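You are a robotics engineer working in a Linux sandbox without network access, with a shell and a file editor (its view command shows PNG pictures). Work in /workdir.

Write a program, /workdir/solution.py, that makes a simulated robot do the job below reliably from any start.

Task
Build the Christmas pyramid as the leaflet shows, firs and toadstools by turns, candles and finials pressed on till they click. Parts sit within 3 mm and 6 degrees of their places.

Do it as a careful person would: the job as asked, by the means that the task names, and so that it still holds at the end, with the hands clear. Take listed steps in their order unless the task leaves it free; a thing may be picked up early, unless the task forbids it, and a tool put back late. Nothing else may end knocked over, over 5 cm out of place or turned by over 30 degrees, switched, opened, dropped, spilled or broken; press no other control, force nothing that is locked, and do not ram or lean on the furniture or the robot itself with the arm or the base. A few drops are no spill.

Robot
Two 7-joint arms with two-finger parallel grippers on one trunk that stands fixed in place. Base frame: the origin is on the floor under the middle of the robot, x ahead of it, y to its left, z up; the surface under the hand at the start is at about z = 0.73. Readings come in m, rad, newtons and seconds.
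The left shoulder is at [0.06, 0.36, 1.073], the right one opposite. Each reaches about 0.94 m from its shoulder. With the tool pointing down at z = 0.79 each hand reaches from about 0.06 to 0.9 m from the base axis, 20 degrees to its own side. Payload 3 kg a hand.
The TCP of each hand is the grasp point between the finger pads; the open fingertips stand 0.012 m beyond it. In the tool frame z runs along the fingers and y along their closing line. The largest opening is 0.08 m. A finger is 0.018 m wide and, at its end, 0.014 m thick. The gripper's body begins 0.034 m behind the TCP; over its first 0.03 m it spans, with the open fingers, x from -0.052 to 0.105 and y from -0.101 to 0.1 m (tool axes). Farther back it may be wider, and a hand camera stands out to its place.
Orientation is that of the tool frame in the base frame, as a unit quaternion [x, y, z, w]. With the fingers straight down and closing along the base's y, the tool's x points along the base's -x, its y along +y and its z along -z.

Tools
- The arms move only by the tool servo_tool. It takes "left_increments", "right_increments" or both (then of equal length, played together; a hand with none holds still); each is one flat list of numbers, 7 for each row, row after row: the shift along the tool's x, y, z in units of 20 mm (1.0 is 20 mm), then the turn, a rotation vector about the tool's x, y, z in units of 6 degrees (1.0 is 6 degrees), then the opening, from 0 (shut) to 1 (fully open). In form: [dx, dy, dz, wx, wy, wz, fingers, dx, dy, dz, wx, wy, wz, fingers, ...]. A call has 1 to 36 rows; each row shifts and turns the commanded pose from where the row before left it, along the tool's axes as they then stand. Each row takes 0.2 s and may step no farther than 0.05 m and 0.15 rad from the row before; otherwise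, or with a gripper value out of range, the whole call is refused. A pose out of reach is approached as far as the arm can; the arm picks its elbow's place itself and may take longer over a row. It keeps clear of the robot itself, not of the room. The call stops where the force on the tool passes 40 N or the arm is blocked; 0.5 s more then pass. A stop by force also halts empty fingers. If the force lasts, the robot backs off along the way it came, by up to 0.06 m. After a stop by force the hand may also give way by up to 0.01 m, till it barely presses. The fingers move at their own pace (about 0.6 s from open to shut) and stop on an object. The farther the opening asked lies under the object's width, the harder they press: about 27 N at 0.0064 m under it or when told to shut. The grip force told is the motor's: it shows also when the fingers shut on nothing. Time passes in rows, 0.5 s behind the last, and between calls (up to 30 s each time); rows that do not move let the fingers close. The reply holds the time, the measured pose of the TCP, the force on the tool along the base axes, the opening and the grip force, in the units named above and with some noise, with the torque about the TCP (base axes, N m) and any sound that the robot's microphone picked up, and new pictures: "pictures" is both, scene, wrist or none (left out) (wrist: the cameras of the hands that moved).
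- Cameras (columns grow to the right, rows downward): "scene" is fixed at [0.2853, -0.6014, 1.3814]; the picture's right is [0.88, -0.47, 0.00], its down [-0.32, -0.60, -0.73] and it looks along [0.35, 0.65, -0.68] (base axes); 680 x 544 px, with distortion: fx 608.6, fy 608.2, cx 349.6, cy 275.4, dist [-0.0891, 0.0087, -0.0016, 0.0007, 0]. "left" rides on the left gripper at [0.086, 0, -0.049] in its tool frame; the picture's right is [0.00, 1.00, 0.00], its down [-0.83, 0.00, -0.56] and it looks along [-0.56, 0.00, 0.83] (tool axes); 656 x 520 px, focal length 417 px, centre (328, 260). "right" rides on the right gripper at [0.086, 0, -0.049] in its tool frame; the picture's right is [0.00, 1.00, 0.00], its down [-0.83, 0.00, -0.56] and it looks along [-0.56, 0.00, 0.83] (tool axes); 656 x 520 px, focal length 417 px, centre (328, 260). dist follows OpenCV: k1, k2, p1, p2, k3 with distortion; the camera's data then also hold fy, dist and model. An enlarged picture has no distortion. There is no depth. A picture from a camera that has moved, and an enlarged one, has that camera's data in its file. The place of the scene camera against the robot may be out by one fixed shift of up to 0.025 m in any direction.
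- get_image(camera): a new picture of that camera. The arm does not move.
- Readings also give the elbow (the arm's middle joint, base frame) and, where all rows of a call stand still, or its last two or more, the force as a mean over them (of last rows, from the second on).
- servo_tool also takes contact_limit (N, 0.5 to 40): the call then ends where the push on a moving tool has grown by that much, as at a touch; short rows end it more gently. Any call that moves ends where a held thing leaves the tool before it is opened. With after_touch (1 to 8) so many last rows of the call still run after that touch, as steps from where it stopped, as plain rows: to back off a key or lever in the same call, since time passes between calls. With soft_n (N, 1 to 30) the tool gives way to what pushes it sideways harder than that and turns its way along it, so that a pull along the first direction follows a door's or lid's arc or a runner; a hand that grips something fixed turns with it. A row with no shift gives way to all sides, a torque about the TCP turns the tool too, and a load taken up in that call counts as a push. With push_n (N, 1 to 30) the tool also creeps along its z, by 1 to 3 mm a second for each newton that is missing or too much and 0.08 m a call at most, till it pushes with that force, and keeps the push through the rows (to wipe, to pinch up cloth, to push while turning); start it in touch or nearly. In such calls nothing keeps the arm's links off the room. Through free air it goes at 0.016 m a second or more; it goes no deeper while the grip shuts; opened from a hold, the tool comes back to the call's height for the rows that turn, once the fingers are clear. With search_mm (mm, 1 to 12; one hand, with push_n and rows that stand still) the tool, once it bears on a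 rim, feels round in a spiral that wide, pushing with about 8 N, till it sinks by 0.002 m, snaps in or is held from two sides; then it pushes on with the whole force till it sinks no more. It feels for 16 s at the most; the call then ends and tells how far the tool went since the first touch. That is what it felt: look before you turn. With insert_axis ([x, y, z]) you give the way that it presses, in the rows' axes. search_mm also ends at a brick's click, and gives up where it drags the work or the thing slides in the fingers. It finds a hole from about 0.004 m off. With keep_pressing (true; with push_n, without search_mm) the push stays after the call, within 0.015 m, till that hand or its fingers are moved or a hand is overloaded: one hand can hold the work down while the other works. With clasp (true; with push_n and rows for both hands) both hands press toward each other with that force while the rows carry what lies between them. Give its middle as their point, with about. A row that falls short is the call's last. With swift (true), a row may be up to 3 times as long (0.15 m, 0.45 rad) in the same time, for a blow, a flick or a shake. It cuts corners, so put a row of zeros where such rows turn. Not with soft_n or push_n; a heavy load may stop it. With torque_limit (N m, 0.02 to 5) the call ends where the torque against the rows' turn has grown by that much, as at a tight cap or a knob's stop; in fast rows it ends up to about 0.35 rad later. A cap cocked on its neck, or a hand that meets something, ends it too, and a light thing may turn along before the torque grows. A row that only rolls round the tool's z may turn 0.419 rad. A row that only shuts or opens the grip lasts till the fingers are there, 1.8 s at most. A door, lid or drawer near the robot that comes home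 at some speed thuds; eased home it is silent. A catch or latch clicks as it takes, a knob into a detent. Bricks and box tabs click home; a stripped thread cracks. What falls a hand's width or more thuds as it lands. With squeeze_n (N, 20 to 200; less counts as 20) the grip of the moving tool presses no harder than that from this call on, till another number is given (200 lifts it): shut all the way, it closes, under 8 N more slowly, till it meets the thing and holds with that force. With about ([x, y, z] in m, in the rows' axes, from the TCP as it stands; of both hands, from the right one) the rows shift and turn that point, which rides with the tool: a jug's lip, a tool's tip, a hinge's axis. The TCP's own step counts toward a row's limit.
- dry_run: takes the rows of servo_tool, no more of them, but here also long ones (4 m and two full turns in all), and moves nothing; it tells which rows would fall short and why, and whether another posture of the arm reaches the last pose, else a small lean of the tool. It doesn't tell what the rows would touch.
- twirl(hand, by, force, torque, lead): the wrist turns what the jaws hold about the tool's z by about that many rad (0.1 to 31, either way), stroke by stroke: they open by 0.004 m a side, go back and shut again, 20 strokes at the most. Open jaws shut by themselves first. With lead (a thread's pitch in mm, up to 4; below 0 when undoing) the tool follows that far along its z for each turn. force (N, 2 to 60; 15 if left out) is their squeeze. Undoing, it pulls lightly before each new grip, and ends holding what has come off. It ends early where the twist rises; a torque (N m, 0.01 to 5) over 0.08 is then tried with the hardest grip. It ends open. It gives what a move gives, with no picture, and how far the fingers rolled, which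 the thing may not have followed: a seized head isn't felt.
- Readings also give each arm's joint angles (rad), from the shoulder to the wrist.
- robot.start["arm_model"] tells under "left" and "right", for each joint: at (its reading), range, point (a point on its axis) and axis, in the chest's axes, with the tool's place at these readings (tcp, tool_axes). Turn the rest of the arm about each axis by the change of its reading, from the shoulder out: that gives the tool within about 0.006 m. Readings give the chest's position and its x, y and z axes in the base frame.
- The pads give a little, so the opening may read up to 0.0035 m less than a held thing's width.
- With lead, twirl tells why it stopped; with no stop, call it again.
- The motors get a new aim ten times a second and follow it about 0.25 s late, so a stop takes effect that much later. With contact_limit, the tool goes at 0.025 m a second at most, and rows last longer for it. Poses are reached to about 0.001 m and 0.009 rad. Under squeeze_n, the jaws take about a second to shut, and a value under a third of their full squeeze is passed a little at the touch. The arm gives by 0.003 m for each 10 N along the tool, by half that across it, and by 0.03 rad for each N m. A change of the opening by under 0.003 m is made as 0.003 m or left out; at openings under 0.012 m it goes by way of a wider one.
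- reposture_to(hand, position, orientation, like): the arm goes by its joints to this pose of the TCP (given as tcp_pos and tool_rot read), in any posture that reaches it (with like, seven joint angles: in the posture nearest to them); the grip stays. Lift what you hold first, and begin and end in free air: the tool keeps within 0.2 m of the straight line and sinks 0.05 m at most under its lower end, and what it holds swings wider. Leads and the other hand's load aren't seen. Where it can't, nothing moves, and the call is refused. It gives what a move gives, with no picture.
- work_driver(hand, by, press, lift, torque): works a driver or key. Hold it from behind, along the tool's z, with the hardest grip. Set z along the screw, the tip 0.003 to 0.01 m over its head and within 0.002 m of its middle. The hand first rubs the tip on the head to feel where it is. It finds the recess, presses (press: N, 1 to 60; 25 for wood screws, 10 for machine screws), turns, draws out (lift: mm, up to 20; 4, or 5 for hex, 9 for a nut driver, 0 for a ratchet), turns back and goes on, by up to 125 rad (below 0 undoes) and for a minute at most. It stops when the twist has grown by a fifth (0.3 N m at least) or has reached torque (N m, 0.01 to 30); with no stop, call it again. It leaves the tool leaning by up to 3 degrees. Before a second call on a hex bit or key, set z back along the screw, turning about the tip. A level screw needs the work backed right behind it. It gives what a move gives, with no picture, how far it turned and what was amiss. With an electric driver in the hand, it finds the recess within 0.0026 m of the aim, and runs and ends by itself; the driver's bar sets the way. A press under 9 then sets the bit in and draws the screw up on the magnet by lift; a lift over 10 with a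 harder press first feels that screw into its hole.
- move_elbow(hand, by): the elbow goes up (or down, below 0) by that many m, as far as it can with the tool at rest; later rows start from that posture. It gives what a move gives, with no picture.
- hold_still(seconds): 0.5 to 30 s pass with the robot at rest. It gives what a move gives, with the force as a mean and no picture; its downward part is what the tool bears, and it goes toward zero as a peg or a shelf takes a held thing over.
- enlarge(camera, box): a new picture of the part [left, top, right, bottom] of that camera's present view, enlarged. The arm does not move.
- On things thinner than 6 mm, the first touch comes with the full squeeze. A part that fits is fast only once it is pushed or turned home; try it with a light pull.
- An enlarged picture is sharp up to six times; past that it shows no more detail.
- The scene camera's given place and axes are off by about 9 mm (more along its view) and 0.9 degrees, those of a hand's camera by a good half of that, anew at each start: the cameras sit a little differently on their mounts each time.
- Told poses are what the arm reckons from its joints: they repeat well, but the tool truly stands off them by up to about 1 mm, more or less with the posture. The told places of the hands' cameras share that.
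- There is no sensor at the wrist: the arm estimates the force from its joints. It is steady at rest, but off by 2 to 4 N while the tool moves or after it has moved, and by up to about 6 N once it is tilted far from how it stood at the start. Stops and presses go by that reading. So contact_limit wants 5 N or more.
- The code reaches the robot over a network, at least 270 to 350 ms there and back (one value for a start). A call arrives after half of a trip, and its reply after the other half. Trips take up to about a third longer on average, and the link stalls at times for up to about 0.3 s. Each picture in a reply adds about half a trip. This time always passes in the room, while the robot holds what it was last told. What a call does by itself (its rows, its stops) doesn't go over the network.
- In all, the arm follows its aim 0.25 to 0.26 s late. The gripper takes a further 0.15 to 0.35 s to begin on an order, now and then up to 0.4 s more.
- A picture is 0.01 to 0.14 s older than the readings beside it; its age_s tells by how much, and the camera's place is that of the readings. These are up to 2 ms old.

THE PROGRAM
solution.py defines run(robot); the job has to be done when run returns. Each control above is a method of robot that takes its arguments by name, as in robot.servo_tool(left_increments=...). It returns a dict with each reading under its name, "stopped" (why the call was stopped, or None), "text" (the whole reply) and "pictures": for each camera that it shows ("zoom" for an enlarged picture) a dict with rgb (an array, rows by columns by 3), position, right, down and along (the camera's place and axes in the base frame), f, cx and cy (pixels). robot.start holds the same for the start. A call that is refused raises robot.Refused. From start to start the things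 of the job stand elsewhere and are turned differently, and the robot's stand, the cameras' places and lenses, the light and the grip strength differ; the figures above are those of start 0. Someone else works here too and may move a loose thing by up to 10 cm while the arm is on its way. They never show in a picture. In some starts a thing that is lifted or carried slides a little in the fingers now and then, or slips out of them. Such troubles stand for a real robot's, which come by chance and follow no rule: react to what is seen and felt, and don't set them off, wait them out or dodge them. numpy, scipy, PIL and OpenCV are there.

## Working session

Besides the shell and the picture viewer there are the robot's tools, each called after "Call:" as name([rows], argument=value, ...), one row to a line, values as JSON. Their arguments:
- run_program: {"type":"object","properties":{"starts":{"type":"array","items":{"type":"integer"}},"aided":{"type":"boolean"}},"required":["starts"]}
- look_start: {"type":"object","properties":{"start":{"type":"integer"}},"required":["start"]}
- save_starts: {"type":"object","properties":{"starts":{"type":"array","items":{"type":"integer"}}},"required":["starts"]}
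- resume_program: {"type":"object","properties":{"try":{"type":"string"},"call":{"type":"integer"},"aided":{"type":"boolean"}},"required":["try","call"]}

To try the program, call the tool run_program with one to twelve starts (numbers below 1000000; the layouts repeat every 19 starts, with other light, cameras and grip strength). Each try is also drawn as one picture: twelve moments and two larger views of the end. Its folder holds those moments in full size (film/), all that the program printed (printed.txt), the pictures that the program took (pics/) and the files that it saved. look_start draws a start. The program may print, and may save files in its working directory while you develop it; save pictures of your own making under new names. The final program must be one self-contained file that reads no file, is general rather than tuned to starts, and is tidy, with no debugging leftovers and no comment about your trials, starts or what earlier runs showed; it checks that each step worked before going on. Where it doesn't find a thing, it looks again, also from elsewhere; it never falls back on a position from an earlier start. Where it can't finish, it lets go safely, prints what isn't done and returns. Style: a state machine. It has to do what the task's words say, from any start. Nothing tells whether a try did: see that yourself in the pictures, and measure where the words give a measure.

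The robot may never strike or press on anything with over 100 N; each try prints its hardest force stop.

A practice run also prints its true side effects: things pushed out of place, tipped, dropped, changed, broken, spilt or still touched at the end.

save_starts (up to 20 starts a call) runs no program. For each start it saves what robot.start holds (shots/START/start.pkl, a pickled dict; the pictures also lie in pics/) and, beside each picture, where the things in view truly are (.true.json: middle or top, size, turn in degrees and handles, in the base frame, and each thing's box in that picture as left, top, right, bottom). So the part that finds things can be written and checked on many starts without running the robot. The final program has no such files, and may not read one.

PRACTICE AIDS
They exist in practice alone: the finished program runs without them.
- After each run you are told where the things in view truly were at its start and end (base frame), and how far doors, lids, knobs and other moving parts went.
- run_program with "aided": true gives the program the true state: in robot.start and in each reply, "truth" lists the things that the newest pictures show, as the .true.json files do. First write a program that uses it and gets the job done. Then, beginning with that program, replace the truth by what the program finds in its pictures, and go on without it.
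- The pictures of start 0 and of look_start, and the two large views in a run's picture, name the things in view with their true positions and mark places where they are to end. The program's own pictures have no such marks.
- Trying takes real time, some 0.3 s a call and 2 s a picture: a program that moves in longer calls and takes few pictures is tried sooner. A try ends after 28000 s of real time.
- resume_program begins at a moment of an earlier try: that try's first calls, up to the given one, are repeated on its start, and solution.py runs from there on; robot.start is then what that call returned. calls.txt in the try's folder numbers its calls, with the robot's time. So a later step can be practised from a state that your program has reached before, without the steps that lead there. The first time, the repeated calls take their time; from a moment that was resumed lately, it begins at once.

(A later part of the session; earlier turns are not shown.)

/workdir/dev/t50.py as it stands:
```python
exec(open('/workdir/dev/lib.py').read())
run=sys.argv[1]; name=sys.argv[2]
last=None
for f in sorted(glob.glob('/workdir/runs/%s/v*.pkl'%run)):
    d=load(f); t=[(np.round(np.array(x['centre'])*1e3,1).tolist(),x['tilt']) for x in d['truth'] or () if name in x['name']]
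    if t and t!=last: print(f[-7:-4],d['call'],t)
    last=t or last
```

Call:
run_program(starts=[212,213,214,216,217,219], aided=true)

```text
start 212: the program ran to its end; ended at 668 s after 260 calls; force stops 0; side effects: none; picture: runs/024_start212/film.png
truly, at the start (base frame, m): pyramid foot middle [0.751, 0.093, 0.752], turned -97.0 degrees; pyramid turntable middle [0.76, 0.345, 0.829], turned -88.0 degrees; little fir middle [0.73, 0.529, 0.739], turned 5.0 degrees; toadstool middle [0.661, 0.336, 0.761], turned -88.0 degrees; little fir middle [0.659, 0.386, 0.768], turned -88.0 degrees; toadstool middle [0.78, 0.259, 0.761], turned 57.0 degrees; cross beam middle [0.58, 0.259, 0.746], turned -65.0 degrees; turned pillar middle [0.662, -0.062, 0.814], turned -91.0 degrees; turned pillar middle [0.597, -0.061, 0.814], turned -91.0 degrees; vane wheel middle [0.753, -0.173, 0.774], turned -91.0 degrees; red finial middle [0.601, -0.168, 0.749], turned -126.0 degrees; red finial middle [0.583, -0.32, 0.739], turned 174.0 degrees; pyramid candle middle [0.642, -0.116, 0.775], turned -91.0 degrees; pyramid candle middle [0.641, -0.16, 0.775], turned -91.0 degrees; pyramid candle middle [0.641, -0.204, 0.775], turned -91.0 degrees; pyramid candle middle [0.64, -0.248, 0.775], turned -91.0 degrees
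truly, at the end (base frame, m): pyramid foot middle [0.651, 0.081, 0.752], turned 170.0 degrees; pyramid turntable middle [0.651, 0.081, 0.843], turned -105.0 degrees; little fir middle [0.621, 0.064, 0.81], turned -102.0 degrees; toadstool middle [0.668, 0.051, 0.803], turned -147.0 degrees; little fir middle [0.681, 0.099, 0.81], turned -119.0 degrees; toadstool middle [0.633, 0.112, 0.803], turned 117.0 degrees; cross beam middle [0.651, 0.081, 0.884], turned -10.0 degrees; turned pillar middle [0.722, 0.069, 0.829], turned -31.0 degrees; turned pillar middle [0.58, 0.094, 0.829], turned -73.0 degrees; vane wheel middle [0.651, 0.081, 0.94], turned -61.0 degrees; red finial middle [0.722, 0.069, 0.902], turned -73.0 degrees; red finial middle [0.58, 0.093, 0.902], turned 177.0 degrees; pyramid candle middle [0.607, 0.144, 0.791], turned -90.0 degrees; pyramid candle middle [0.713, 0.125, 0.791], turned -121.0 degrees; pyramid candle middle [0.694, 0.019, 0.791], turned -31.0 degrees; pyramid candle middle [0.588, 0.037, 0.791], turned -64.0 degrees
The pyramid is built.
sim 668 real 1156 cpu 152 calls 260 views 94

start 213: the program ran to its end; ended at 668 s after 260 calls; force stops 0; side effects: none; picture: runs/024_start213/film.png
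truly, at the start (base frame, m): pyramid foot middle [0.8, 0.151, 0.752], turned 13.0 degrees; pyramid turntable middle [0.867, 0.369, 0.829], turned -166.0 degrees; little fir middle [0.83, 0.56, 0.758], turned -6.0 degrees; toadstool middle [0.739, 0.394, 0.761], turned 71.0 degrees; little fir middle [0.749, 0.448, 0.768], turned 144.0 degrees; toadstool middle [0.761, 0.327, 0.761], turned -90.0 degrees; cross beam middle [0.695, 0.401, 0.754], turned -90.0 degrees; turned pillar middle [0.76, -0.015, 0.814], turned -90.0 degrees; turned pillar middle [0.695, -0.015, 0.814], turned -90.0 degrees; vane wheel middle [0.853, -0.125, 0.774], turned -90.0 degrees; red finial middle [0.703, -0.112, 0.749], turned 33.0 degrees; red finial middle [0.694, -0.199, 0.749], turned 99.0 degrees; pyramid candle middle [0.741, -0.07, 0.775], turned -90.0 degrees; pyramid candle middle [0.741, -0.114, 0.775], turned -90.0 degrees; pyramid candle middle [0.741, -0.158, 0.775], turned -90.0 degrees; pyramid candle middle [0.741, -0.202, 0.775], turned -90.0 degrees
truly, at the end (base frame, m): pyramid foot middle [0.74, 0.14, 0.752], turned -10.0 degrees; pyramid turntable middle [0.741, 0.14, 0.843], turned -109.0 degrees; little fir middle [0.709, 0.124, 0.81], turned 21.0 degrees; toadstool middle [0.726, 0.171, 0.804], turned 55.0 degrees; little fir middle [0.772, 0.155, 0.81], turned 143.0 degrees; toadstool middle [0.756, 0.108, 0.803], turned 27.0 degrees; cross beam middle [0.74, 0.14, 0.884], turned 170.0 degrees; turned pillar middle [0.67, 0.152, 0.828], turned -91.0 degrees; turned pillar middle [0.812, 0.128, 0.828], turned -59.0 degrees; vane wheel middle [0.742, 0.139, 0.941], turned -75.0 degrees; red finial middle [0.67, 0.152, 0.902], turned 156.0 degrees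; pyramid candle middle [0.696, 0.202, 0.791], turned -105.0 degrees; pyramid candle middle [0.803, 0.184, 0.791], turned -165.0 degrees; pyramid candle middle [0.785, 0.078, 0.791], turned -121.0 degrees; pyramid candle middle [0.678, 0.096, 0.791], turned -60.0 degrees
The pyramid is built.
sim 668 real 1176 cpu 147 calls 260 views 94

start 214: the program ran to its end; ended at 671 s after 262 calls; force stops 0; side effects: none; picture: runs/024_start214/film.png
truly, at the start (base frame, m): pyramid foot middle [0.755, 0.106, 0.752], turned 12.0 degrees; pyramid turntable middle [0.858, 0.345, 0.829], turned -89.0 degrees; little fir middle [0.72, 0.526, 0.758], turned 111.0 degrees; toadstool middle [0.75, 0.365, 0.761], turned 70.0 degrees; little fir middle [0.834, 0.478, 0.768], turned 2.0 degrees; toadstool middle [0.759, 0.288, 0.761], turned -89.0 degrees; cross beam middle [0.692, 0.362, 0.754], turned -89.0 degrees; turned pillar middle [0.71, -0.065, 0.814], turned -90.0 degrees; turned pillar middle [0.645, -0.065, 0.814], turned -90.0 degrees; vane wheel middle [0.803, -0.175, 0.774], turned -90.0 degrees; red finial middle [0.572, -0.072, 0.739], turned -75.0 degrees; red finial middle [0.648, -0.301, 0.739], turned -109.0 degrees; pyramid candle middle [0.691, -0.12, 0.775], turned -90.0 degrees; pyramid candle middle [0.691, -0.164, 0.775], turned -90.0 degrees; pyramid candle middle [0.691, -0.208, 0.775], turned -90.0 degrees; pyramid candle middle [0.691, -0.252, 0.775], turned -90.0 degrees
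truly, at the end (base frame, m): pyramid foot middle [0.691, 0.081, 0.752], turned -10.0 degrees; pyramid turntable middle [0.691, 0.082, 0.843], turned 148.0 degrees; little fir middle [0.699, 0.048, 0.81], turned -28.0 degrees; toadstool middle [0.658, 0.074, 0.803], turned -169.0 degrees; little fir middle [0.683, 0.115, 0.81], turned -92.0 degrees; toadstool middle [0.725, 0.09, 0.803], turned 87.0 degrees; cross beam middle [0.691, 0.082, 0.884], turned -10.0 degrees; turned pillar middle [0.762, 0.069, 0.828], turned -90.0 degrees; turned pillar middle [0.62, 0.094, 0.828], turned -105.0 degrees; vane wheel middle [0.691, 0.081, 0.94], turned -60.0 degrees; red finial middle [0.62, 0.094, 0.902], turned -144.0 degrees; red finial middle [0.762, 0.069, 0.902], turned 99.0 degrees; pyramid candle middle [0.647, 0.144, 0.791], turned -89.0 degrees; pyramid candle middle [0.753, 0.125, 0.791], turned -120.0 degrees; pyramid candle middle [0.735, 0.019, 0.791], turned -30.0 degrees; pyramid candle middle [0.628, 0.038, 0.791], turned -62.0 degrees
The pyramid is built.
sim 671 real 1128 cpu 145 calls 262 views 94

start 216: the program ran to its end; ended at 720 s after 282 calls; force stops 0; side effects: none; picture: runs/024_start216/film.png
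truly, at the start (base frame, m): pyramid foot middle [0.753, 0.056, 0.752], turned -86.0 degrees; pyramid turntable middle [0.808, 0.313, 0.829], turned 78.0 degrees; little fir middle [0.708, 0.435, 0.758], turned 130.0 degrees; toadstool middle [0.69, 0.23, 0.761], turned -61.0 degrees; little fir middle [0.67, 0.335, 0.768], turned -90.0 degrees; toadstool middle [0.832, 0.173, 0.743], turned -132.0 degrees; cross beam middle [0.572, 0.197, 0.746], turned 82.0 degrees; turned pillar middle [0.665, -0.116, 0.814], turned -87.0 degrees; turned pillar middle [0.6, -0.119, 0.814], turned -87.0 degrees; vane wheel middle [0.763, -0.222, 0.774], turned -87.0 degrees; red finial middle [0.534, -0.236, 0.739], turned -40.0 degrees; red finial middle [0.61, -0.356, 0.739], turned -119.0 degrees; pyramid candle middle [0.649, -0.172, 0.775], turned -87.0 degrees; pyramid candle middle [0.651, -0.216, 0.775], turned -87.0 degrees; pyramid candle middle [0.653, -0.26, 0.775], turned -87.0 degrees; pyramid candle middle [0.655, -0.304, 0.775], turned -87.0 degrees
truly, at the end (base frame, m): pyramid foot middle [0.678, 0.031, 0.752], turned -9.0 degrees; pyramid turntable middle [0.678, 0.031, 0.843], turned 143.0 degrees; little fir middle [0.712, 0.035, 0.81], turned 100.0 degrees; toadstool middle [0.682, -0.005, 0.803], turned 138.0 degrees; little fir middle [0.644, 0.026, 0.81], turned 49.0 degrees; toadstool middle [0.673, 0.065, 0.804], turned -131.0 degrees; cross beam middle [0.678, 0.031, 0.884], turned 171.0 degrees; turned pillar middle [0.749, 0.019, 0.829], turned -73.0 degrees; turned pillar middle [0.607, 0.042, 0.829], turned -72.0 degrees; vane wheel middle [0.678, 0.03, 0.94], turned -58.0 degrees; red finial middle [0.749, 0.019, 0.902], turned 47.0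 degrees; red finial middle [0.607, 0.042, 0.902], turned -26.0 degrees; pyramid candle middle [0.633, 0.093, 0.791], turned -58.0 degrees; pyramid candle middle [0.74, 0.075, 0.791], turned -149.0 degrees; pyramid candle middle [0.722, -0.031, 0.791], turned -28.0 degrees; pyramid candle middle [0.616, -0.014, 0.791], turned -73.0 degrees
approach: there is no room for the fingers beside the beam
The pyramid is built.
sim 720 real 1244 cpu 165 calls 282 views 100

start 217: the program ran to its end; ended at 681 s after 259 calls; force stops 0; side effects: none; picture: runs/024_start217/film.png
truly, at the start (base frame, m): pyramid foot middle [0.797, 0.14, 0.752], turned -96.0 degrees; pyramid turntable middle [0.843, 0.341, 0.829], turned -56.0 degrees; little fir middle [0.655, 0.551, 0.758], turned -164.0 degrees; toadstool middle [0.72, 0.385, 0.761], turned -90.0 degrees; little fir middle [0.72, 0.435, 0.768], turned -90.0 degrees; toadstool middle [0.684, 0.27, 0.743], turned -175.0 degrees; cross beam middle [0.655, 0.41, 0.754], turned -90.0 degrees; turned pillar middle [0.71, -0.015, 0.814], turned -90.0 degrees; turned pillar middle [0.645, -0.015, 0.814], turned -90.0 degrees; vane wheel middle [0.803, -0.125, 0.774], turned -90.0 degrees; red finial middle [0.627, -0.102, 0.749], turned 175.0 degrees; red finial middle [0.642, -0.18, 0.751], turned -90.0 degrees; pyramid candle middle [0.691, -0.07, 0.775], turned -90.0 degrees; pyramid candle middle [0.691, -0.114, 0.775], turned -90.0 degrees; pyramid candle middle [0.691, -0.158, 0.775], turned -90.0 degrees; pyramid candle middle [0.691, -0.202, 0.775], turned -90.0 degrees
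truly, at the end (base frame, m): pyramid foot middle [0.69, 0.131, 0.752], turned -9.0 degrees; pyramid turntable middle [0.69, 0.13, 0.843], turned -43.0 degrees; little fir middle [0.725, 0.131, 0.81], turned 135.0 degrees; toadstool middle [0.691, 0.095, 0.803], turned 89.0 degrees; little fir middle [0.655, 0.13, 0.81], turned -32.0 degrees; toadstool middle [0.689, 0.165, 0.804], turned 162.0 degrees; cross beam middle [0.69, 0.13, 0.884], turned 170.0 degrees; turned pillar middle [0.761, 0.119, 0.828], turned 0.0 degrees; turned pillar middle [0.619, 0.143, 0.829], turned -75.0 degrees; vane wheel middle [0.69, 0.13, 0.94], turned -105.0 degrees; red finial middle [0.761, 0.119, 0.902], turned -100.0 degrees; red finial middle [0.619, 0.143, 0.902], turned 15.0 degrees; pyramid candle middle [0.645, 0.193, 0.791], turned -90.0 degrees; pyramid candle middle [0.752, 0.175, 0.791], turned -119.0 degrees; pyramid candle middle [0.628, 0.086, 0.791], turned -151.0 degrees; pyramid candle middle [0.734, 0.068, 0.791], turned -16.0 degrees
The pyramid is built.
sim 681 real 1161 cpu 157 calls 259 views 93

start 219: the program ran to its end; ended at 861 s after 315 calls; force stops 0; side effects: py finial1 on the floor; picture: runs/024_start219/film.png
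truly, at the start (base frame, m): pyramid foot middle [0.767, 0.141, 0.752], turned -91.0 degrees; pyramid turntable middle [0.868, 0.396, 0.829], turned 50.0 degrees; little fir middle [0.671, 0.486, 0.768], turned -126.0 degrees; toadstool middle [0.71, 0.377, 0.761], turned 125.0 degrees; little fir middle [0.72, 0.435, 0.768], turned -90.0 degrees; toadstool middle [0.832, 0.273, 0.743], turned 177.0 degrees; cross beam middle [0.653, 0.363, 0.754], turned -96.0 degrees; turned pillar middle [0.71, -0.007, 0.814], turned -90.0 degrees; turned pillar middle [0.645, -0.006, 0.814], turned -90.0 degrees; vane wheel middle [0.802, -0.117, 0.774], turned -90.0 degrees; red finial middle [0.63, -0.057, 0.749], turned -149.0 degrees; red finial middle [0.622, -0.201, 0.749], turned -75.0 degrees; pyramid candle middle [0.691, -0.061, 0.775], turned -90.0 degrees; pyramid candle middle [0.69, -0.105, 0.775], turned -90.0 degrees; pyramid candle middle [0.69, -0.149, 0.775], turned -90.0 degrees; pyramid candle middle [0.69, -0.193, 0.775], turned -90.0 degrees
truly, at the end (base frame, m): pyramid foot middle [0.69, 0.14, 0.752], turned -10.0 degrees; pyramid turntable middle [0.69, 0.14, 0.843], turned 48.0 degrees; little fir middle [0.688, 0.175, 0.81], turned -127.0 degrees; toadstool middle [0.654, 0.138, 0.803], turned -41.0 degrees; little fir middle [0.692, 0.105, 0.81], turned 118.0 degrees; toadstool middle [0.724, 0.141, 0.803], turned 101.0 degrees; cross beam middle [0.69, 0.14, 0.884], turned -10.0 degrees; turned pillar middle [0.761, 0.127, 0.829], turned -28.0 degrees; turned pillar middle [0.619, 0.152, 0.829], turned -75.0 degrees; vane wheel middle [0.802, -0.117, 0.774], turned -90.0 degrees; red finial middle [0.619, 0.152, 0.902], turned 169.0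 degrees; red finial middle [0.426, -0.288, 0.009], turned 57.0 degrees; pyramid candle middle [0.646, 0.202, 0.791], turned -90.0 degrees; pyramid candle middle [0.753, 0.183, 0.791], turned -122.0 degrees; pyramid candle middle [0.627, 0.096, 0.791], turned -165.0 degrees; pyramid candle middle [0.733, 0.077, 0.791], turned -16.0 degrees
approach: the right arm finds no free route
approach: the right arm finds no free route
approach: the right arm finds no free route
approach: the finial is not where it was
Not found: finial
Not done: 1 finial, 1 vane wheel
sim 861 real 1368 cpu 258 calls 315 views 119
```

```bash
cd /workdir && export OMP_NUM_THREADS=1 OPENBLAS_NUM_THREADS=1 && grep -n "^  plan\|TROUBLE\|forgot\|^INSPECT\|^SEARCH\|^TAMP\|^     finial" runs/024_start219/log.txt | cut -c1-150; python3 dev/t50.py 024_start219 finial | head -30
```

```text
30:     finial 0.87 [639.5 -52.5 751.8] axis [-8.8 -4.8 -0.1] err [-0.6 -1.   2.7] tilt 91/90 z0 10
31:     finial 0.85 [ 618.  -189.2  750. ] axis [ 2.7 -9.6 -0. ] err [-0.9  0.7  1. ] tilt 90/90 z0 10
34:  plan foot left cost 0.2 twist 0 spot tilts 0/0 low at [ 0.  0. 38.] open 28
61:  plan finial right cost 4.7 twist 0 spot tilts 60/30 low at [-7.   0.  18.1] open 31
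65:  TROUBLE the right arm finds no free route
68:  plan finial right cost 5.2 twist 0 spot tilts 60/30 low at [-7.   0.  18.1] open 31
71:  TROUBLE the right arm finds no free route
74:  plan finial right cost 5.7 twist 0 spot tilts 60/30 low at [-7.   0.  18.1] open 31
77:  TROUBLE the right arm finds no free route
80:  plan turntable left cost 0.2 twist 0 slot tilts 15/15 low at [ -0.8   0.  156.9] open 18
118:  plan fir left cost 1.2 twist 0 slot tilts 30/30 low at [-1.5  0.  23.6] open 37
157:  plan toadstool left cost 1.0 twist 0 slot tilts 30/30 low at [-4.5  0.  29.6] open 39
196:  plan turntable left cost 1.5 twist -45 spot tilts 2/2 low at [  0.   0. 157.] open 18
213:  plan fir left cost 1.4 twist 0 slot tilts 30/30 low at [-1.5  0.  23.6] open 37
253:  plan toadstool left cost 2.8 twist 0 spot tilts 9/8 up at [-6.  0. 27.] open 39
282:  plan turntable left cost 1.6 twist 90 spot tilts 2/2 low at [  0.   0. 157.] open 18
299:  plan toadstool left cost 1.7 twist 0 slot tilts 36/45 low at [-7.6  0.  29.1] open 39
338:  plan pillar left cost 0.2 twist 0 slot tilts 0/0 low at [  0.   0. 120.] open 31
378:  plan pillar left cost 0.1 twist 0 slot tilts 0/0 low at [  0.   0. 120.] open 31
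417:  plan candle left cost 0.2 twist 0 slot tilts 15/15 low at [-0.8  0.  55.9] open 26
465:  plan candle left cost 0.2 twist 0 slot tilts 15/15 low at [-0.8  0.  55.9] open 26
514:  plan candle right cost 0.4 twist 0 slot tilts 15/15 low at [-0.8  0.  55.9] open 26
563:  plan candle right cost 0.4 twist 0 slot tilts 30/30 low at [-1.5  0.  55.6] open 26
607:  plan beam left cost 0.3 twist 0 slot tilts 15/15 up at [-45.8   0.   14.9] open 38
652:  plan finial right cost 2.3 twist 0 slot tilts 46/45 low at [-7.6  0.  17.6] open 31
659:  TROUBLE the finial is not where it was
669:    forgot [] missing ['finial']
672:SEARCH t=623 call 231 view 85
715:    forgot [] missing ['finial']
718:  plan finial right cost 2.6 twist 0 slot tilts 30/60 up at [-8.1  0.  17. ] open 31
765:SEARCH t=720 call 268 view 99
807:    forgot [] missing ['finial']
810:SEARCH t=760 call 291 view 109
851:    forgot [] missing ['finial']
854:SEARCH t=827 call 313 view 119
855:    forgot [] missing ['finial']
003 3 [([630.0, -57.0, 749.0], 90), ([622.0, -201.0, 749.0], 90)]
054 128 [([629.0, -56.0, 749.0], 90), ([426.0, -288.0, 9.0], 89)]
097 262 [([618.0, 154.0, 953.0], 0), ([426.0, -288.0, 9.0], 89)]
098 263 [([619.0, 152.0, 917.0], 1), ([426.0, -288.0, 9.0], 89)]
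099 268 [([619.0, 152.0, 902.0], 0), ([426.0, -288.0, 9.0], 89)]
```

```bash
cd /workdir && ls && ls src dev | head -150 && wc -l src/*.py && ls -d */ | head -50
```

```text
dev
mk.py
pics
runs
shots
solution.py
src
start0
view
dev:
ba0.py
base.py
colours.npy
e1.py
e2.py
e3.py
e4.py
e5.py
ed.py
final_v1.py
geo.py
hook.py
kin0.py
lay.py
lay0.pkl
lay1.pkl
lay10.pkl
lay11.pkl
lay12.pkl
lay13.pkl
lay14.pkl
lay15.pkl
lay16.pkl
lay17.pkl
lay18.pkl
lay2.pkl
lay3.pkl
lay4.pkl
lay5.pkl
lay6.pkl
lay7.pkl
lay8.pkl
lay9.pkl
lg.sh
lib.py
listing.py
mont.py
mont2.py
off.py
pfit.py
rect.py
rposes.pkl
stats.py
t1.py
t10.py
t11.py
t12.py
t13.py
t14.py
t15.py
t16.py
t17.py
t18.py
t19.py
t2.py
t20.py
t21.py
t22.py
t23.py
t24.py
t3.py
t30.py
t31.py
t32.py
t33.py
t34.py
t35.py
t36.py
t37.py
t4.py
t40.py
t41.py
t42.py
t5.py
t50.py
t51.py
t52.py
t53.py
t54.py
t55.py
t56.py
t57.py
t58.py
t59.py
t6.py
t60.py
t61.py
t62.py
t63.py
t64.py
t65.py
t66.py
t67.py
t68.py
t69.py
t7.py
t70.py
t71.py
t72.py
t73.py
t8.py
t9.py
tile.py

src:
a_geom.py
b_parts.py
c_fit.py
d_find.py
e_arm.py
f_plan.py
g_hand.py
h_job.py
   270 src/a_geom.py
   139 src/b_parts.py
   334 src/c_fit.py
   576 src/d_find.py
   141 src/e_arm.py
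   380 src/f_plan.py
    98 src/g_hand.py
   484 src/h_job.py
  2422 total
dev/
pics/
runs/
shots/
src/
start0/
view/
```

```bash
cd /workdir && cat src/h_job.py
```

```text
# ------------------------------------------------------------------ the job

STEPS = (FOOT, TURNTABLE, *[FIR, TOADSTOOL] * 2, *[PILLAR] * 2, *[CANDLE] * 4, BEAM, *[FINIAL] * 2, VANE)
# The views of a hand's tour: shifts from the middle of the work, bearing (both toward the hand's side), tilt, distance.
TOUR = ((0, 0, -45, 0, 0.34), (0, 0.04, 20, -15, 0.34), (-0.03, 0.24, 35, -5, 0.38), (-0.04, 0.38, 5, -20, 0.40),
        (-0.03, 0.28, -30, -10, 0.38))
TALLEST, MOST_EFFORTS = 0.19, 50
TOUCH, NUDGE, PRESS = 8, 15, 32


class Job:
    """The state machine. Each state does one step, checks it, and returns the next state."""

    def __init__(self, robot):
        self.robot, self.hands = robot, [Hand(robot, name) for name in HANDS]
        self.scene = self.planner = self.middle = self.carry = None
        self.hand, self.way, self.doubt = self.hands[0], None, None
        self.efforts = self.searches = self.tries = 0

    def run(self):
        state = self.orient
        while state:
            try:
                state = state()
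            except (Trouble, self.robot.Refused) as trouble:
                print(f"{state.__name__}: {trouble}")
                self.efforts += 1
                state = None if state in (self.give_up, self.finish) else self.recover
            if self.efforts >= MOST_EFFORTS:
                self.efforts, state = 0, state and self.give_up
        built = self.scene.built if self.scene else ()
        undone = collections.Counter(STEPS) - collections.Counter(thing.kind for thing in built if thing.fast)
        print("Not done: " + ", ".join(f"{n} {kind.name}" for kind, n in undone.items()) if undone else "The pyramid is built.")

    # -------------------------------------------------------------- getting about

    def travel(self, hand, joints):
        barred = []
        while len(barred) < 6:
            route = self.planner.route(hand, joints, barred)
            if route is None:
                break
            try:
                for posture in route:
                    hand.swing(posture)
                    self.watch(hand)
                return
            except self.robot.Refused:
                barred.append(posture)
        raise Trouble(f"the {hand.name} arm finds no free route")

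    @staticmethod
    def watch(hand):
        """Checks that a move through free air ran its course, and that the load is still held."""
        if hand.load and not hand.holding:
            raise Trouble(f"the {hand.load.kind.name} has left the fingers")
        if hand.stopped:
            raise Trouble(f"the {hand.name} arm was stopped: {hand.stopped}")

    def park(self, hand, aside=0.5):
        at = pose((0.36, aside * hand.side, 1.1), tool_frame(0, 0))
        if norm(hand.tool[:3, 3] - at[:3, 3]) > 0.03:
            self.travel(hand, hand.chain.solve(at)[0][0])

    def use(self, hand):
        """Makes that hand the working one and takes the other out of its way."""
        self.hand = hand
        self.park(self.hands[hand is self.hands[0]])

    def tour(self, hand, middle, stops, turned=0):
        self.use(hand)
        if hand.jaws < 0.07 and not hand.load:
            hand.set_jaws(0.08)
        views = []
        for dx, dy, bearing, tilt, distance in stops:
            joints = self.planner.viewpoint(hand, middle + (dx, dy * hand.side, 0), (bearing + turned) * hand.side * DEG,
                                            tilt * DEG, distance)
            if joints is not None and self.planner.route(hand, joints) is not None:
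                self.travel(hand, joints)
                views.append(hand.glance())
        return views

    # -------------------------------------------------------------- states: finding the parts

    def orient(self):
        """Finds the table, and roughly the middle of the work, in the pictures of the start."""
        views = [hand.view or hand.glance() for hand in self.hands]
        for view in views:
            seat_by_fingers([view])
        self.scene = Scene(Ground(views))
        self.scene.ground.ceiling[:] = TABLE_TOP + TALLEST
        self.planner = Planner(self.scene, self.hands)
        search = Search(FOOT, views, [])
        spots = self.scene.ground.spots(search.pitch)
        guesses = search.guesses(spots, FOOT.rests)
        self.middle = search.sharpen(guesses[0])[:3, 3] if len(guesses) else spots.mean(0)
        return self.survey

    def calibrate(self, hand):
        """Finds the foot with this hand's camera, and on it how the camera sits; gives the views taken."""
        for aside in (0, 0.06, -0.2, 0.25):
            views = self.tour(hand, self.middle + (0, aside, 0), TOUR[:2])
            if len(views) == 2:
                seat_by_fingers(views)
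                search = Search(FOOT, views, [])
                foot = search.best(self.scene.ground.spots(search.pitch, self.middle + (0, aside, 0), 0.2), FOOT.rests, 0.4)
                mount, quality = seat_by_foot(views, foot) if foot else (None, 0)
                if quality > 0.65:
                    hand.mount, hand.cast, self.middle = mount, np.mean([view.cast for view in views], 0), foot.pose[:3, 3]
                    return views
        raise Trouble(f"the {hand.name} camera does not find the foot")

    def survey(self):
        """Looks over the table with both hands, makes the two arms agree on where the foot is, and finds the parts."""
        tours = [(hand, self.calibrate(hand), self.middle, self.tour(hand, self.middle, TOUR[2:])) for hand in self.hands[::-1]]
        views = []
        for hand, first, middle, rest in tours:
            step = (tours[0][2] + tours[1][2]) / 2 - middle
            hand.bias, hand.view = hand.bias + step * (norm(step) < 4 * MM), None
            views += [hand.develop(view.picture, view.opening) for view in first + rest]
        self.scene.ground = Ground(views)
        self.scene.take_stock(views)
        self.scene.ground.add_rails(views, self.scene.things)
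        return self.choose

    def review(self):
        """Looks from three sides at a spot where things were not as expected."""
        hand, point, self.doubt = self.hand, np.append(self.doubt[:2], TABLE_TOP + 0.02), None
        if not hand.load and point[1] * hand.side < -0.1:
            hand = self.hands[hand is self.hands[0]]
        views = self.tour(hand, point, [(0, 0, bearing, -10, 0.32) for bearing in (-50, 0, 40)])
        self.scene.take_stock(views, hand.load)
        return self.choose

    def search(self):
        """Looks for missing parts all over the table, each time from other sides."""
        self.searches += 1
        if self.searches > 3:
            print("Not found: " + ", ".join(kind.name for kind in self.scene.missing()))
            return self.give_up
        views = [view for hand in sorted(self.hands, key=lambda item: item is not self.hand)
                 for view in self.tour(hand, self.middle, TOUR, (12, -25, 30)[self.searches - 1])]
        self.scene.take_stock(views)
        if self.scene.missing():
            self.scene.take_stock(views, leaning=True)
        return self.choose

    # -------------------------------------------------------------- states: moving a part

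    def choose(self):
        """Plans the next step of the leaflet."""
        scene, held, self.way, self.carry, self.tries = self.scene, self.hand.load, None, None, 0
        self.efforts += 1
        done = collections.Counter(thing.kind for thing in scene.built)
        kind = held.kind if held else next((kind for k, kind in enumerate(STEPS) if STEPS[:k + 1].count(kind) > done[kind]), None)
        unpressed = [thing for thing in scene.built if not thing.fast]
        if self.doubt is not None:
            return self.review
        if unpressed and not held:
            self.carry = self.planner.tamping(unpressed[0])
            if self.carry:
                return self.approach
        if not held and scene.missing() and (self.searches < 1 or kind and not scene.loose(kind)):
            return self.search
        if kind is None:
            return self.inspect
        if not held and scene.seated(kind):
            scene.build_in(*scene.seated(kind))
            return self.choose
        if kind is FOOT:
            self.carry = self.planner.foot_move()
        else:
            early = not held and not scene.placed(PILLAR)
            self.carry = early and self.planner.rescue() or self.planner.next_move(kind)
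        if kind is FOOT and not self.carry and not held:
            scene.build_in(scene.loose(FOOT)[0], None)
            return self.choose
        if not self.carry:
            self.doubt, self.hand.trust = scene.loose(kind)[0].heart, 2
            raise Trouble(f"no way is free to move the {kind.name}")
        return self.convey if held else self.approach

    def approach(self):
        """Goes over the part and checks that it lies as it was seen."""
        thing, way = self.carry.thing, self.carry.pick
        self.use(way.hand)
        self.travel(way.hand, way.joints)
        way.hand.set_jaws(way.opening, picture=True)
        before, view = thing.pose, way.hand.view
        if thing not in self.scene.built and thing.exposure(view) < 0.25:
            view = next(iter(self.tour(way.hand, thing.heart, [(0, 0, 0, -10, 0.26)])), view)
            self.travel(way.hand, way.joints)
            way.hand.set_jaws(way.opening)
        if thing in self.scene.built:
            self.sight()
        elif not self.scene.close_look(thing, view):
            self.scene.ghosts.append(thing.heart)
            self.lose(thing, f"the {thing.kind.name} is not where it was")
        motion = matched(before, thing.pose, thing.kind.turned) @ inverse(before)
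        distance, angle = apart(way.tool, motion @ way.tool)
        if distance > 5 * MM or angle > 8 * DEG:
            self.doubt, self.carry = thing.heart if distance > 15 * MM else None, None
            raise Trouble(f"the {thing.kind.name} lies {distance / MM:.0f} mm and {angle / DEG:.0f} degrees off")
        way.tool = pose((motion @ way.tool)[:3, 3], way.tool[:3, :3]) if thing.upright and thing.kind.turned else motion @ way.tool
        if hand_gap(way.tool[None], way.opening, self.scene.balls(thing)) < -1 * MM:
            raise Trouble(f"there is no room for the fingers beside the {thing.kind.name}")
        self.way = way
        return self.lower if way.opening else self.tamp

    def lose(self, thing, reason):
        self.scene.forget(thing)
        self.doubt, self.searches = thing.heart, 0
        raise Trouble(reason)

    def sight(self):
        """Fits the pyramid to the hand's view, as far as that shows it."""
        view = self.hand.look()
        if max(thing.exposure(view) for thing in self.scene.built) > 0.2 and not self.scene.sight(view):
            self.doubt = self.scene.built[0].heart
            raise Trouble("the pyramid does not show as expected")

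    def lower(self):
        """Goes down till the part is between the fingers."""
        hand, thing, way = self.hand, self.carry.thing, self.way
        hand.glide((shifted(way.tool, UP * way.rise * 0.8), 5 * MM), (shifted(way.tool, UP * 6 * MM), 5 * MM),
                   (way.tool, 3 * MM), contact_limit=TOUCH)
        if hand.tool[2, 3] - way.tool[2, 3] > 3 * MM:
            tips = [(x, side * (way.opening / 2 / MM + 14), 12, 0) for x in (-7, 7) for side in (-1, 1)]
            thing.bumps.append(carried(hand.tool, np.array(tips) * MM))
            raise Trouble(f"the fingers met something {(hand.tool[2, 3] - way.tool[2, 3]) / MM:.0f} mm over the grasp")
        return self.grip if self.carry.shove is None else self.shove

    def shove(self):
        """Pushes the part aside between the open fingers, and looks where it has come to lie."""
        hand, thing, step = self.hand, self.carry.thing, self.carry.shove
        slack = (self.way.opening - self.way.grasp.width) / 2
        hand.glide((shifted(hand.aim, step + unit(step) * slack), 2.5 * MM), contact_limit=TOUCH)
        self.rise(picture=True)
        thing.pose = shifted(thing.pose, step)
        thing.failures[hand, self.carry.pick.grasp] += 1
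        if not self.scene.close_look(thing, hand.view):
            self.lose(thing, f"the {thing.kind.name} does not show where it was pushed")
        return self.choose

    def grip(self):
        """Shuts the fingers on the part."""
        hand, thing, way = self.hand, self.carry.thing, self.way
        hand.set_jaws(0)
        if not -5 * MM < hand.opening - way.grasp.width < 2.5 * MM:
            raise Trouble(f"the fingers shut to {hand.opening / MM:.0f} mm on the {thing.kind.name}")
        if self.carry.twist:
            return self.twist
        taken = inverse(hand.tool) @ way.tool @ inverse(way.grasp.tool)
        taken = shifted(taken, (0, -(inverse(hand.tool) @ way.tool)[1, 3], 0))
        hand.load, hand.width, hand.trust, hand.clicked = thing, way.grasp.width, 3 * way.grasp.firm, False
        thing.shape, thing.bumps = thing.kind.shape, []
        hand.grasp = matched(inverse(hand.tool) @ thing.pose, taken, thing.kind.turned)
        return self.lift

    def twist(self):
        """Turns the turntable so that a free seat comes within reach."""
        hand, turntable = self.hand, self.carry.thing
        hand.glide(*[(tool, 0.02) for tool in twist_path(hand.aim, turntable, self.carry.twist)])
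        self.watch(hand)
        self.scene.twist(self.carry.twist)
        hand.set_jaws(self.way.opening)
        self.rise(picture=True)
        self.sight()
        return self.choose

    def rise(self, picture=False):
        """Goes straight up to where the hand hovers over its present work."""
        hand, way = self.hand, self.way
        top = shifted(hand.aim, UP * max(0, way.tool[2, 3] + way.rise - hand.aim[2, 3]))
        hand.glide((blend(hand.aim, top, 0.3), 5 * MM), (top, 12 * MM), picture=picture)
        self.way = None
        self.watch(hand)

    def lift(self):
        self.rise()
        return self.convey

    def convey(self):
        """Carries the part to over its goal."""
        self.travel(self.hand, self.carry.place.joints)
        self.way = self.carry.place
        return self.aim

    def check_grasp(self):
        """Measures in a picture how the part sits in the fingers; tells whether it shows there, unless it is hidden."""
        hand, thing = self.hand, self.hand.load
        view, others = hand.look(), self.scene.others(thing)
        thing.pose = view.tool @ hand.grasp
        if thing.exposure(view, others) < 0.5 * thing.exposure(view):
            return True
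        shown = refit_held(thing, view, others) > (0.45 if thing.kind in (FOOT, VANE) else 0.6)
        if shown:
            hand.grasp = inverse(view.tool) @ thing.pose
        return shown

    def observe(self):
        """Measures in one picture how the part sits in the fingers, and where the pyramid stands."""
        shown = self.check_grasp()
        self.watch(self.hand)
        if self.carry.goal.slot and not shown:
            self.hand.trust = 0
            raise Trouble(f"the {self.hand.load.kind.name} does not show in the fingers as expected")
        if self.carry.goal.slot:
            self.sight()

    def wanted(self, height):
        """The tool's pose that holds the part at that height over its goal."""
        hand, goal = self.hand, self.carry.goal
        at = goal.slot.pose if goal.slot else goal.pose
        if goal.slot and hand.load.kind is BEAM:
            at = self.scene.beam_target(over_rod=height > 45 * MM)
        return matched(hand.tool @ hand.grasp, shifted(at, UP * height), hand.load.kind.turned) @ inverse(hand.grasp)

    def aim(self):
        """Brings the part to just over its place, correcting by what the camera shows."""
        hand, kind, slot = self.hand, self.hand.load.kind, self.carry.goal.slot
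        self.observe()
        lowest = self.wanted(0)
        if (self.planner.hand_room(lowest[None], hand.opening + 4 * MM, self.scene.balls(hand.load)) < -3 * MM
                or not hand.chain.solve(lowest, hand.joints)[1]):
            raise Trouble(f"as the {kind.name} sits in the fingers, the hand cannot bring it home")
        for height in ([kind.plug + 4 * MM] + [28 * MM] * (kind is BEAM)) if slot else ():
            for _ in range(4):
                wanted = self.wanted(height)
                over = shifted(wanted, UP * max(0, hand.aim[2, 3] - wanted[2, 3]) * 0.6)
                hand.glide((over, 5 * MM), (wanted, 5 * MM), picture=True, contact_limit=TOUCH)
                self.watch(hand)
                self.observe()
                now, goal = hand.tool @ hand.grasp, self.wanted(height) @ hand.grasp
                if norm((now - goal)[:3, 3] * (1, 1, 0.4)) < 2 * MM and apart(now, goal)[1] < 2 * DEG:
                    break
            else:
                raise Trouble(f"the {kind.name} does not come to rest over its place")
        return self.insert

    def height(self):
        """How far the held part is over its goal."""
        return self.hand.tool[2, 3] - self.wanted(0)[2, 3]

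    def stuck(self):
        hand, slack = self.hand, min(3 * MM, self.hand.load.kind.plug / 4)
        return self.carry.goal.slot and hand.holding and not hand.clicked and self.height() > slack

    def insert(self):
        """Lowers the part till it sits. Caught on a rim, it is pushed a little harder, or else feels for the hole."""
        hand, kind, slot = self.hand, self.hand.load.kind, self.carry.goal.slot
        hand.clicked = False
        above = self.wanted(min(self.height(), kind.plug + 3 * MM if slot else 0.03))
        hand.glide((above, 5 * MM), (self.wanted(5 * MM), 3 * MM), (self.wanted(-1.5 * MM if slot else -0.5 * MM), 1.7 * MM),
                   contact_limit=TOUCH)
        if self.stuck():
            hand.glide((self.wanted(-2 * MM), 2 * MM), contact_limit=NUDGE)
        if self.stuck() and self.tries:
            hand.feel(10)
        if not self.stuck() or kind.clicks and self.height() < kind.plug / 2:
            return self.press if slot and kind.clicks else self.release
        self.tries += 1
        if self.tries > 2:
            raise Trouble(f"the {kind.name} stops {self.height() / MM:.0f} mm short of its place")
        hand.glide((self.wanted(kind.plug + 6 * MM), 4 * MM))
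        return self.aim

    def press(self):
        """Presses the part home till it clicks, or else slides in the fingers."""
        hand = self.hand
        for depth in (9 * MM, 13 * MM):
            if hand.holding and not hand.clicked:
                hand.glide((shifted(hand.tool, -UP * (depth + max(0, self.height()))), 1.5 * MM),
                           contact_limit=float(np.clip(PRESS - hand.force[2], TOUCH, PRESS)))
            if self.height() < -2.5 * MM:
                break
        return self.release

    def tamp(self):
        """Presses on the top of a part that gave no click while it was held."""
        hand, thing, tool = self.hand, self.carry.thing, self.way.tool
        hand.clicked = False
        hand.glide((shifted(tool, UP * 25 * MM), 10 * MM), (shifted(tool, UP * 6 * MM), 4 * MM),
                   (shifted(tool, -UP * 16 * MM), 1.5 * MM), contact_limit=PRESS)
        thing.fast = hand.clicked or bool(hand.stopped) and abs(hand.tool[2, 3] - tool[2, 3]) < 5 * MM
        self.rise(picture=True)
        if not thing.fast:
            self.doubt = thing.heart
            raise Trouble(f"the {thing.kind.name} was not felt under the fingertips")
        return self.choose

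    def release(self):
        """Eases off, lets go and draws back."""
        hand, thing = self.hand, self.hand.load
        if hand.force[2] > 6:
            hand.glide((shifted(hand.aim, UP * hand.force[2] * 0.2 * MM), 2 * MM))
        thing.pose, hand.load = self.wanted(0) @ hand.grasp, None
        hand.set_jaws(self.way.opening)
        self.rise(picture=True)
        return self.check

    def check(self):
        """Checks in a picture that the part sits in its place."""
        scene, thing, slot, view = self.scene, self.carry.thing, self.carry.goal.slot, self.hand.look()
        if slot:
            self.sight()
        thing.pose = matched(thing.pose, slot.pose if slot else self.carry.goal.rest, thing.kind.turned)
        leans = pose(thing.pose[:3, 3]) @ nudged(np.mgrid[:1, :1, 0:15:2, -15:16:5, -15:16:5, :1]) @ pose(rot=thing.pose[:3, :3])
        quality = refit(thing, view, scene.others(thing), leans,
                        Play(thing.pose, (0.7, 0.7, 1.5) if slot else (2, 2, 0.7), (1.5, 1.5, 4)))
        distance, angle = apart(thing.pose, matched(thing.pose, slot.pose, thing.kind.turned)) if slot else (0, 0)
        clicked = slot and thing.kind.clicks and self.hand.clicked
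        if not clicked:
            if quality < (0.4 if slot or thing.kind is FOOT else 0.55):
                self.lose(thing, f"the {thing.kind.name} does not show where it was put")
            if distance > (5 if thing.kind.clicks else 2.5) * MM or angle > 5 * DEG:
                self.doubt = thing.heart
                raise Trouble(f"the {thing.kind.name} is not home: {distance / MM:.1f} mm and {angle / DEG:.1f} degrees off")
        if not slot:
            scene.settle(thing)
        if slot or thing.kind is FOOT:
            scene.build_in(thing, slot)
            thing.fast, self.efforts = thing.fast or clicked, 0
            print(f"The {thing.kind.name} is in place.")
        return self.choose

    # -------------------------------------------------------------- states: trouble and the end

    def recover(self):
        """Draws the hand back after a step that went wrong, so that the job can be planned anew."""
        hand = self.hand
        if not self.scene or not self.scene.things:
            return self.survey if self.planner else self.orient
        if self.carry:
            self.carry.thing.failures[hand, self.carry.pick.grasp] += 0.5
            hand.trust -= 1
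        if hand.load and not hand.holding:
            self.scene.forget(hand.load)
            self.doubt, self.searches, hand.load = hand.tool[:3, 3], 0, None
        if self.way:
            if not hand.load and hand.jaws < self.way.opening:
                hand.set_jaws(self.way.opening)
            self.rise()
        if hand.load:
            self.check_grasp()
        return self.choose

    def inspect(self):
        """Looks the whole pyramid over once more."""
        views = self.tour(self.hand, self.scene.built[0].pose[:3, 3] + UP * 0.08, [(0, 0, bearing, 10, 0.34) for bearing in (-45, 15)])
        self.scene.take_stock(views)
        return self.finish if len(self.scene.built) == len(STEPS) else self.choose

    def give_up(self):
        """Sets down what is held on a free spot, as gently as can be."""
        hand, thing = self.hand, self.hand.load
        if thing:
            carry = self.planner.relay(thing, {(other, thing): self.planner.picks(other, thing) for other in self.hands}, [])
            steps = [(spot - apply(hand.tool @ hand.grasp, thing.kind.middle)) * (1, 1, 0)
                     for spot in self.planner.free_spots(thing)]
            postures = [carry.place.joints] if carry else []
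            postures += [hand.chain.solve(shifted(hand.tool, step), hand.joints)[0][0] for step in steps]
            for joints in postures:
                if self.planner.route(hand, joints) is not None:
                    self.travel(hand, joints)
                    break
            start = hand.aim
            hand.glide((shifted(start, UP * (TABLE_TOP - start[2, 3])), 4 * MM), contact_limit=6)
            hand.load = None
            hand.set_jaws(hand.opening + 2 * LETTING_GO)
            hand.glide((start, 10 * MM))
        return self.finish

    def finish(self):
        """Draws both hands back from the table."""
        for hand in sorted(self.hands, key=lambda item: item is not self.hand) if self.planner else ():
            self.park(hand, 0.25)
        return None


def run(robot):
    Job(robot).run()
```

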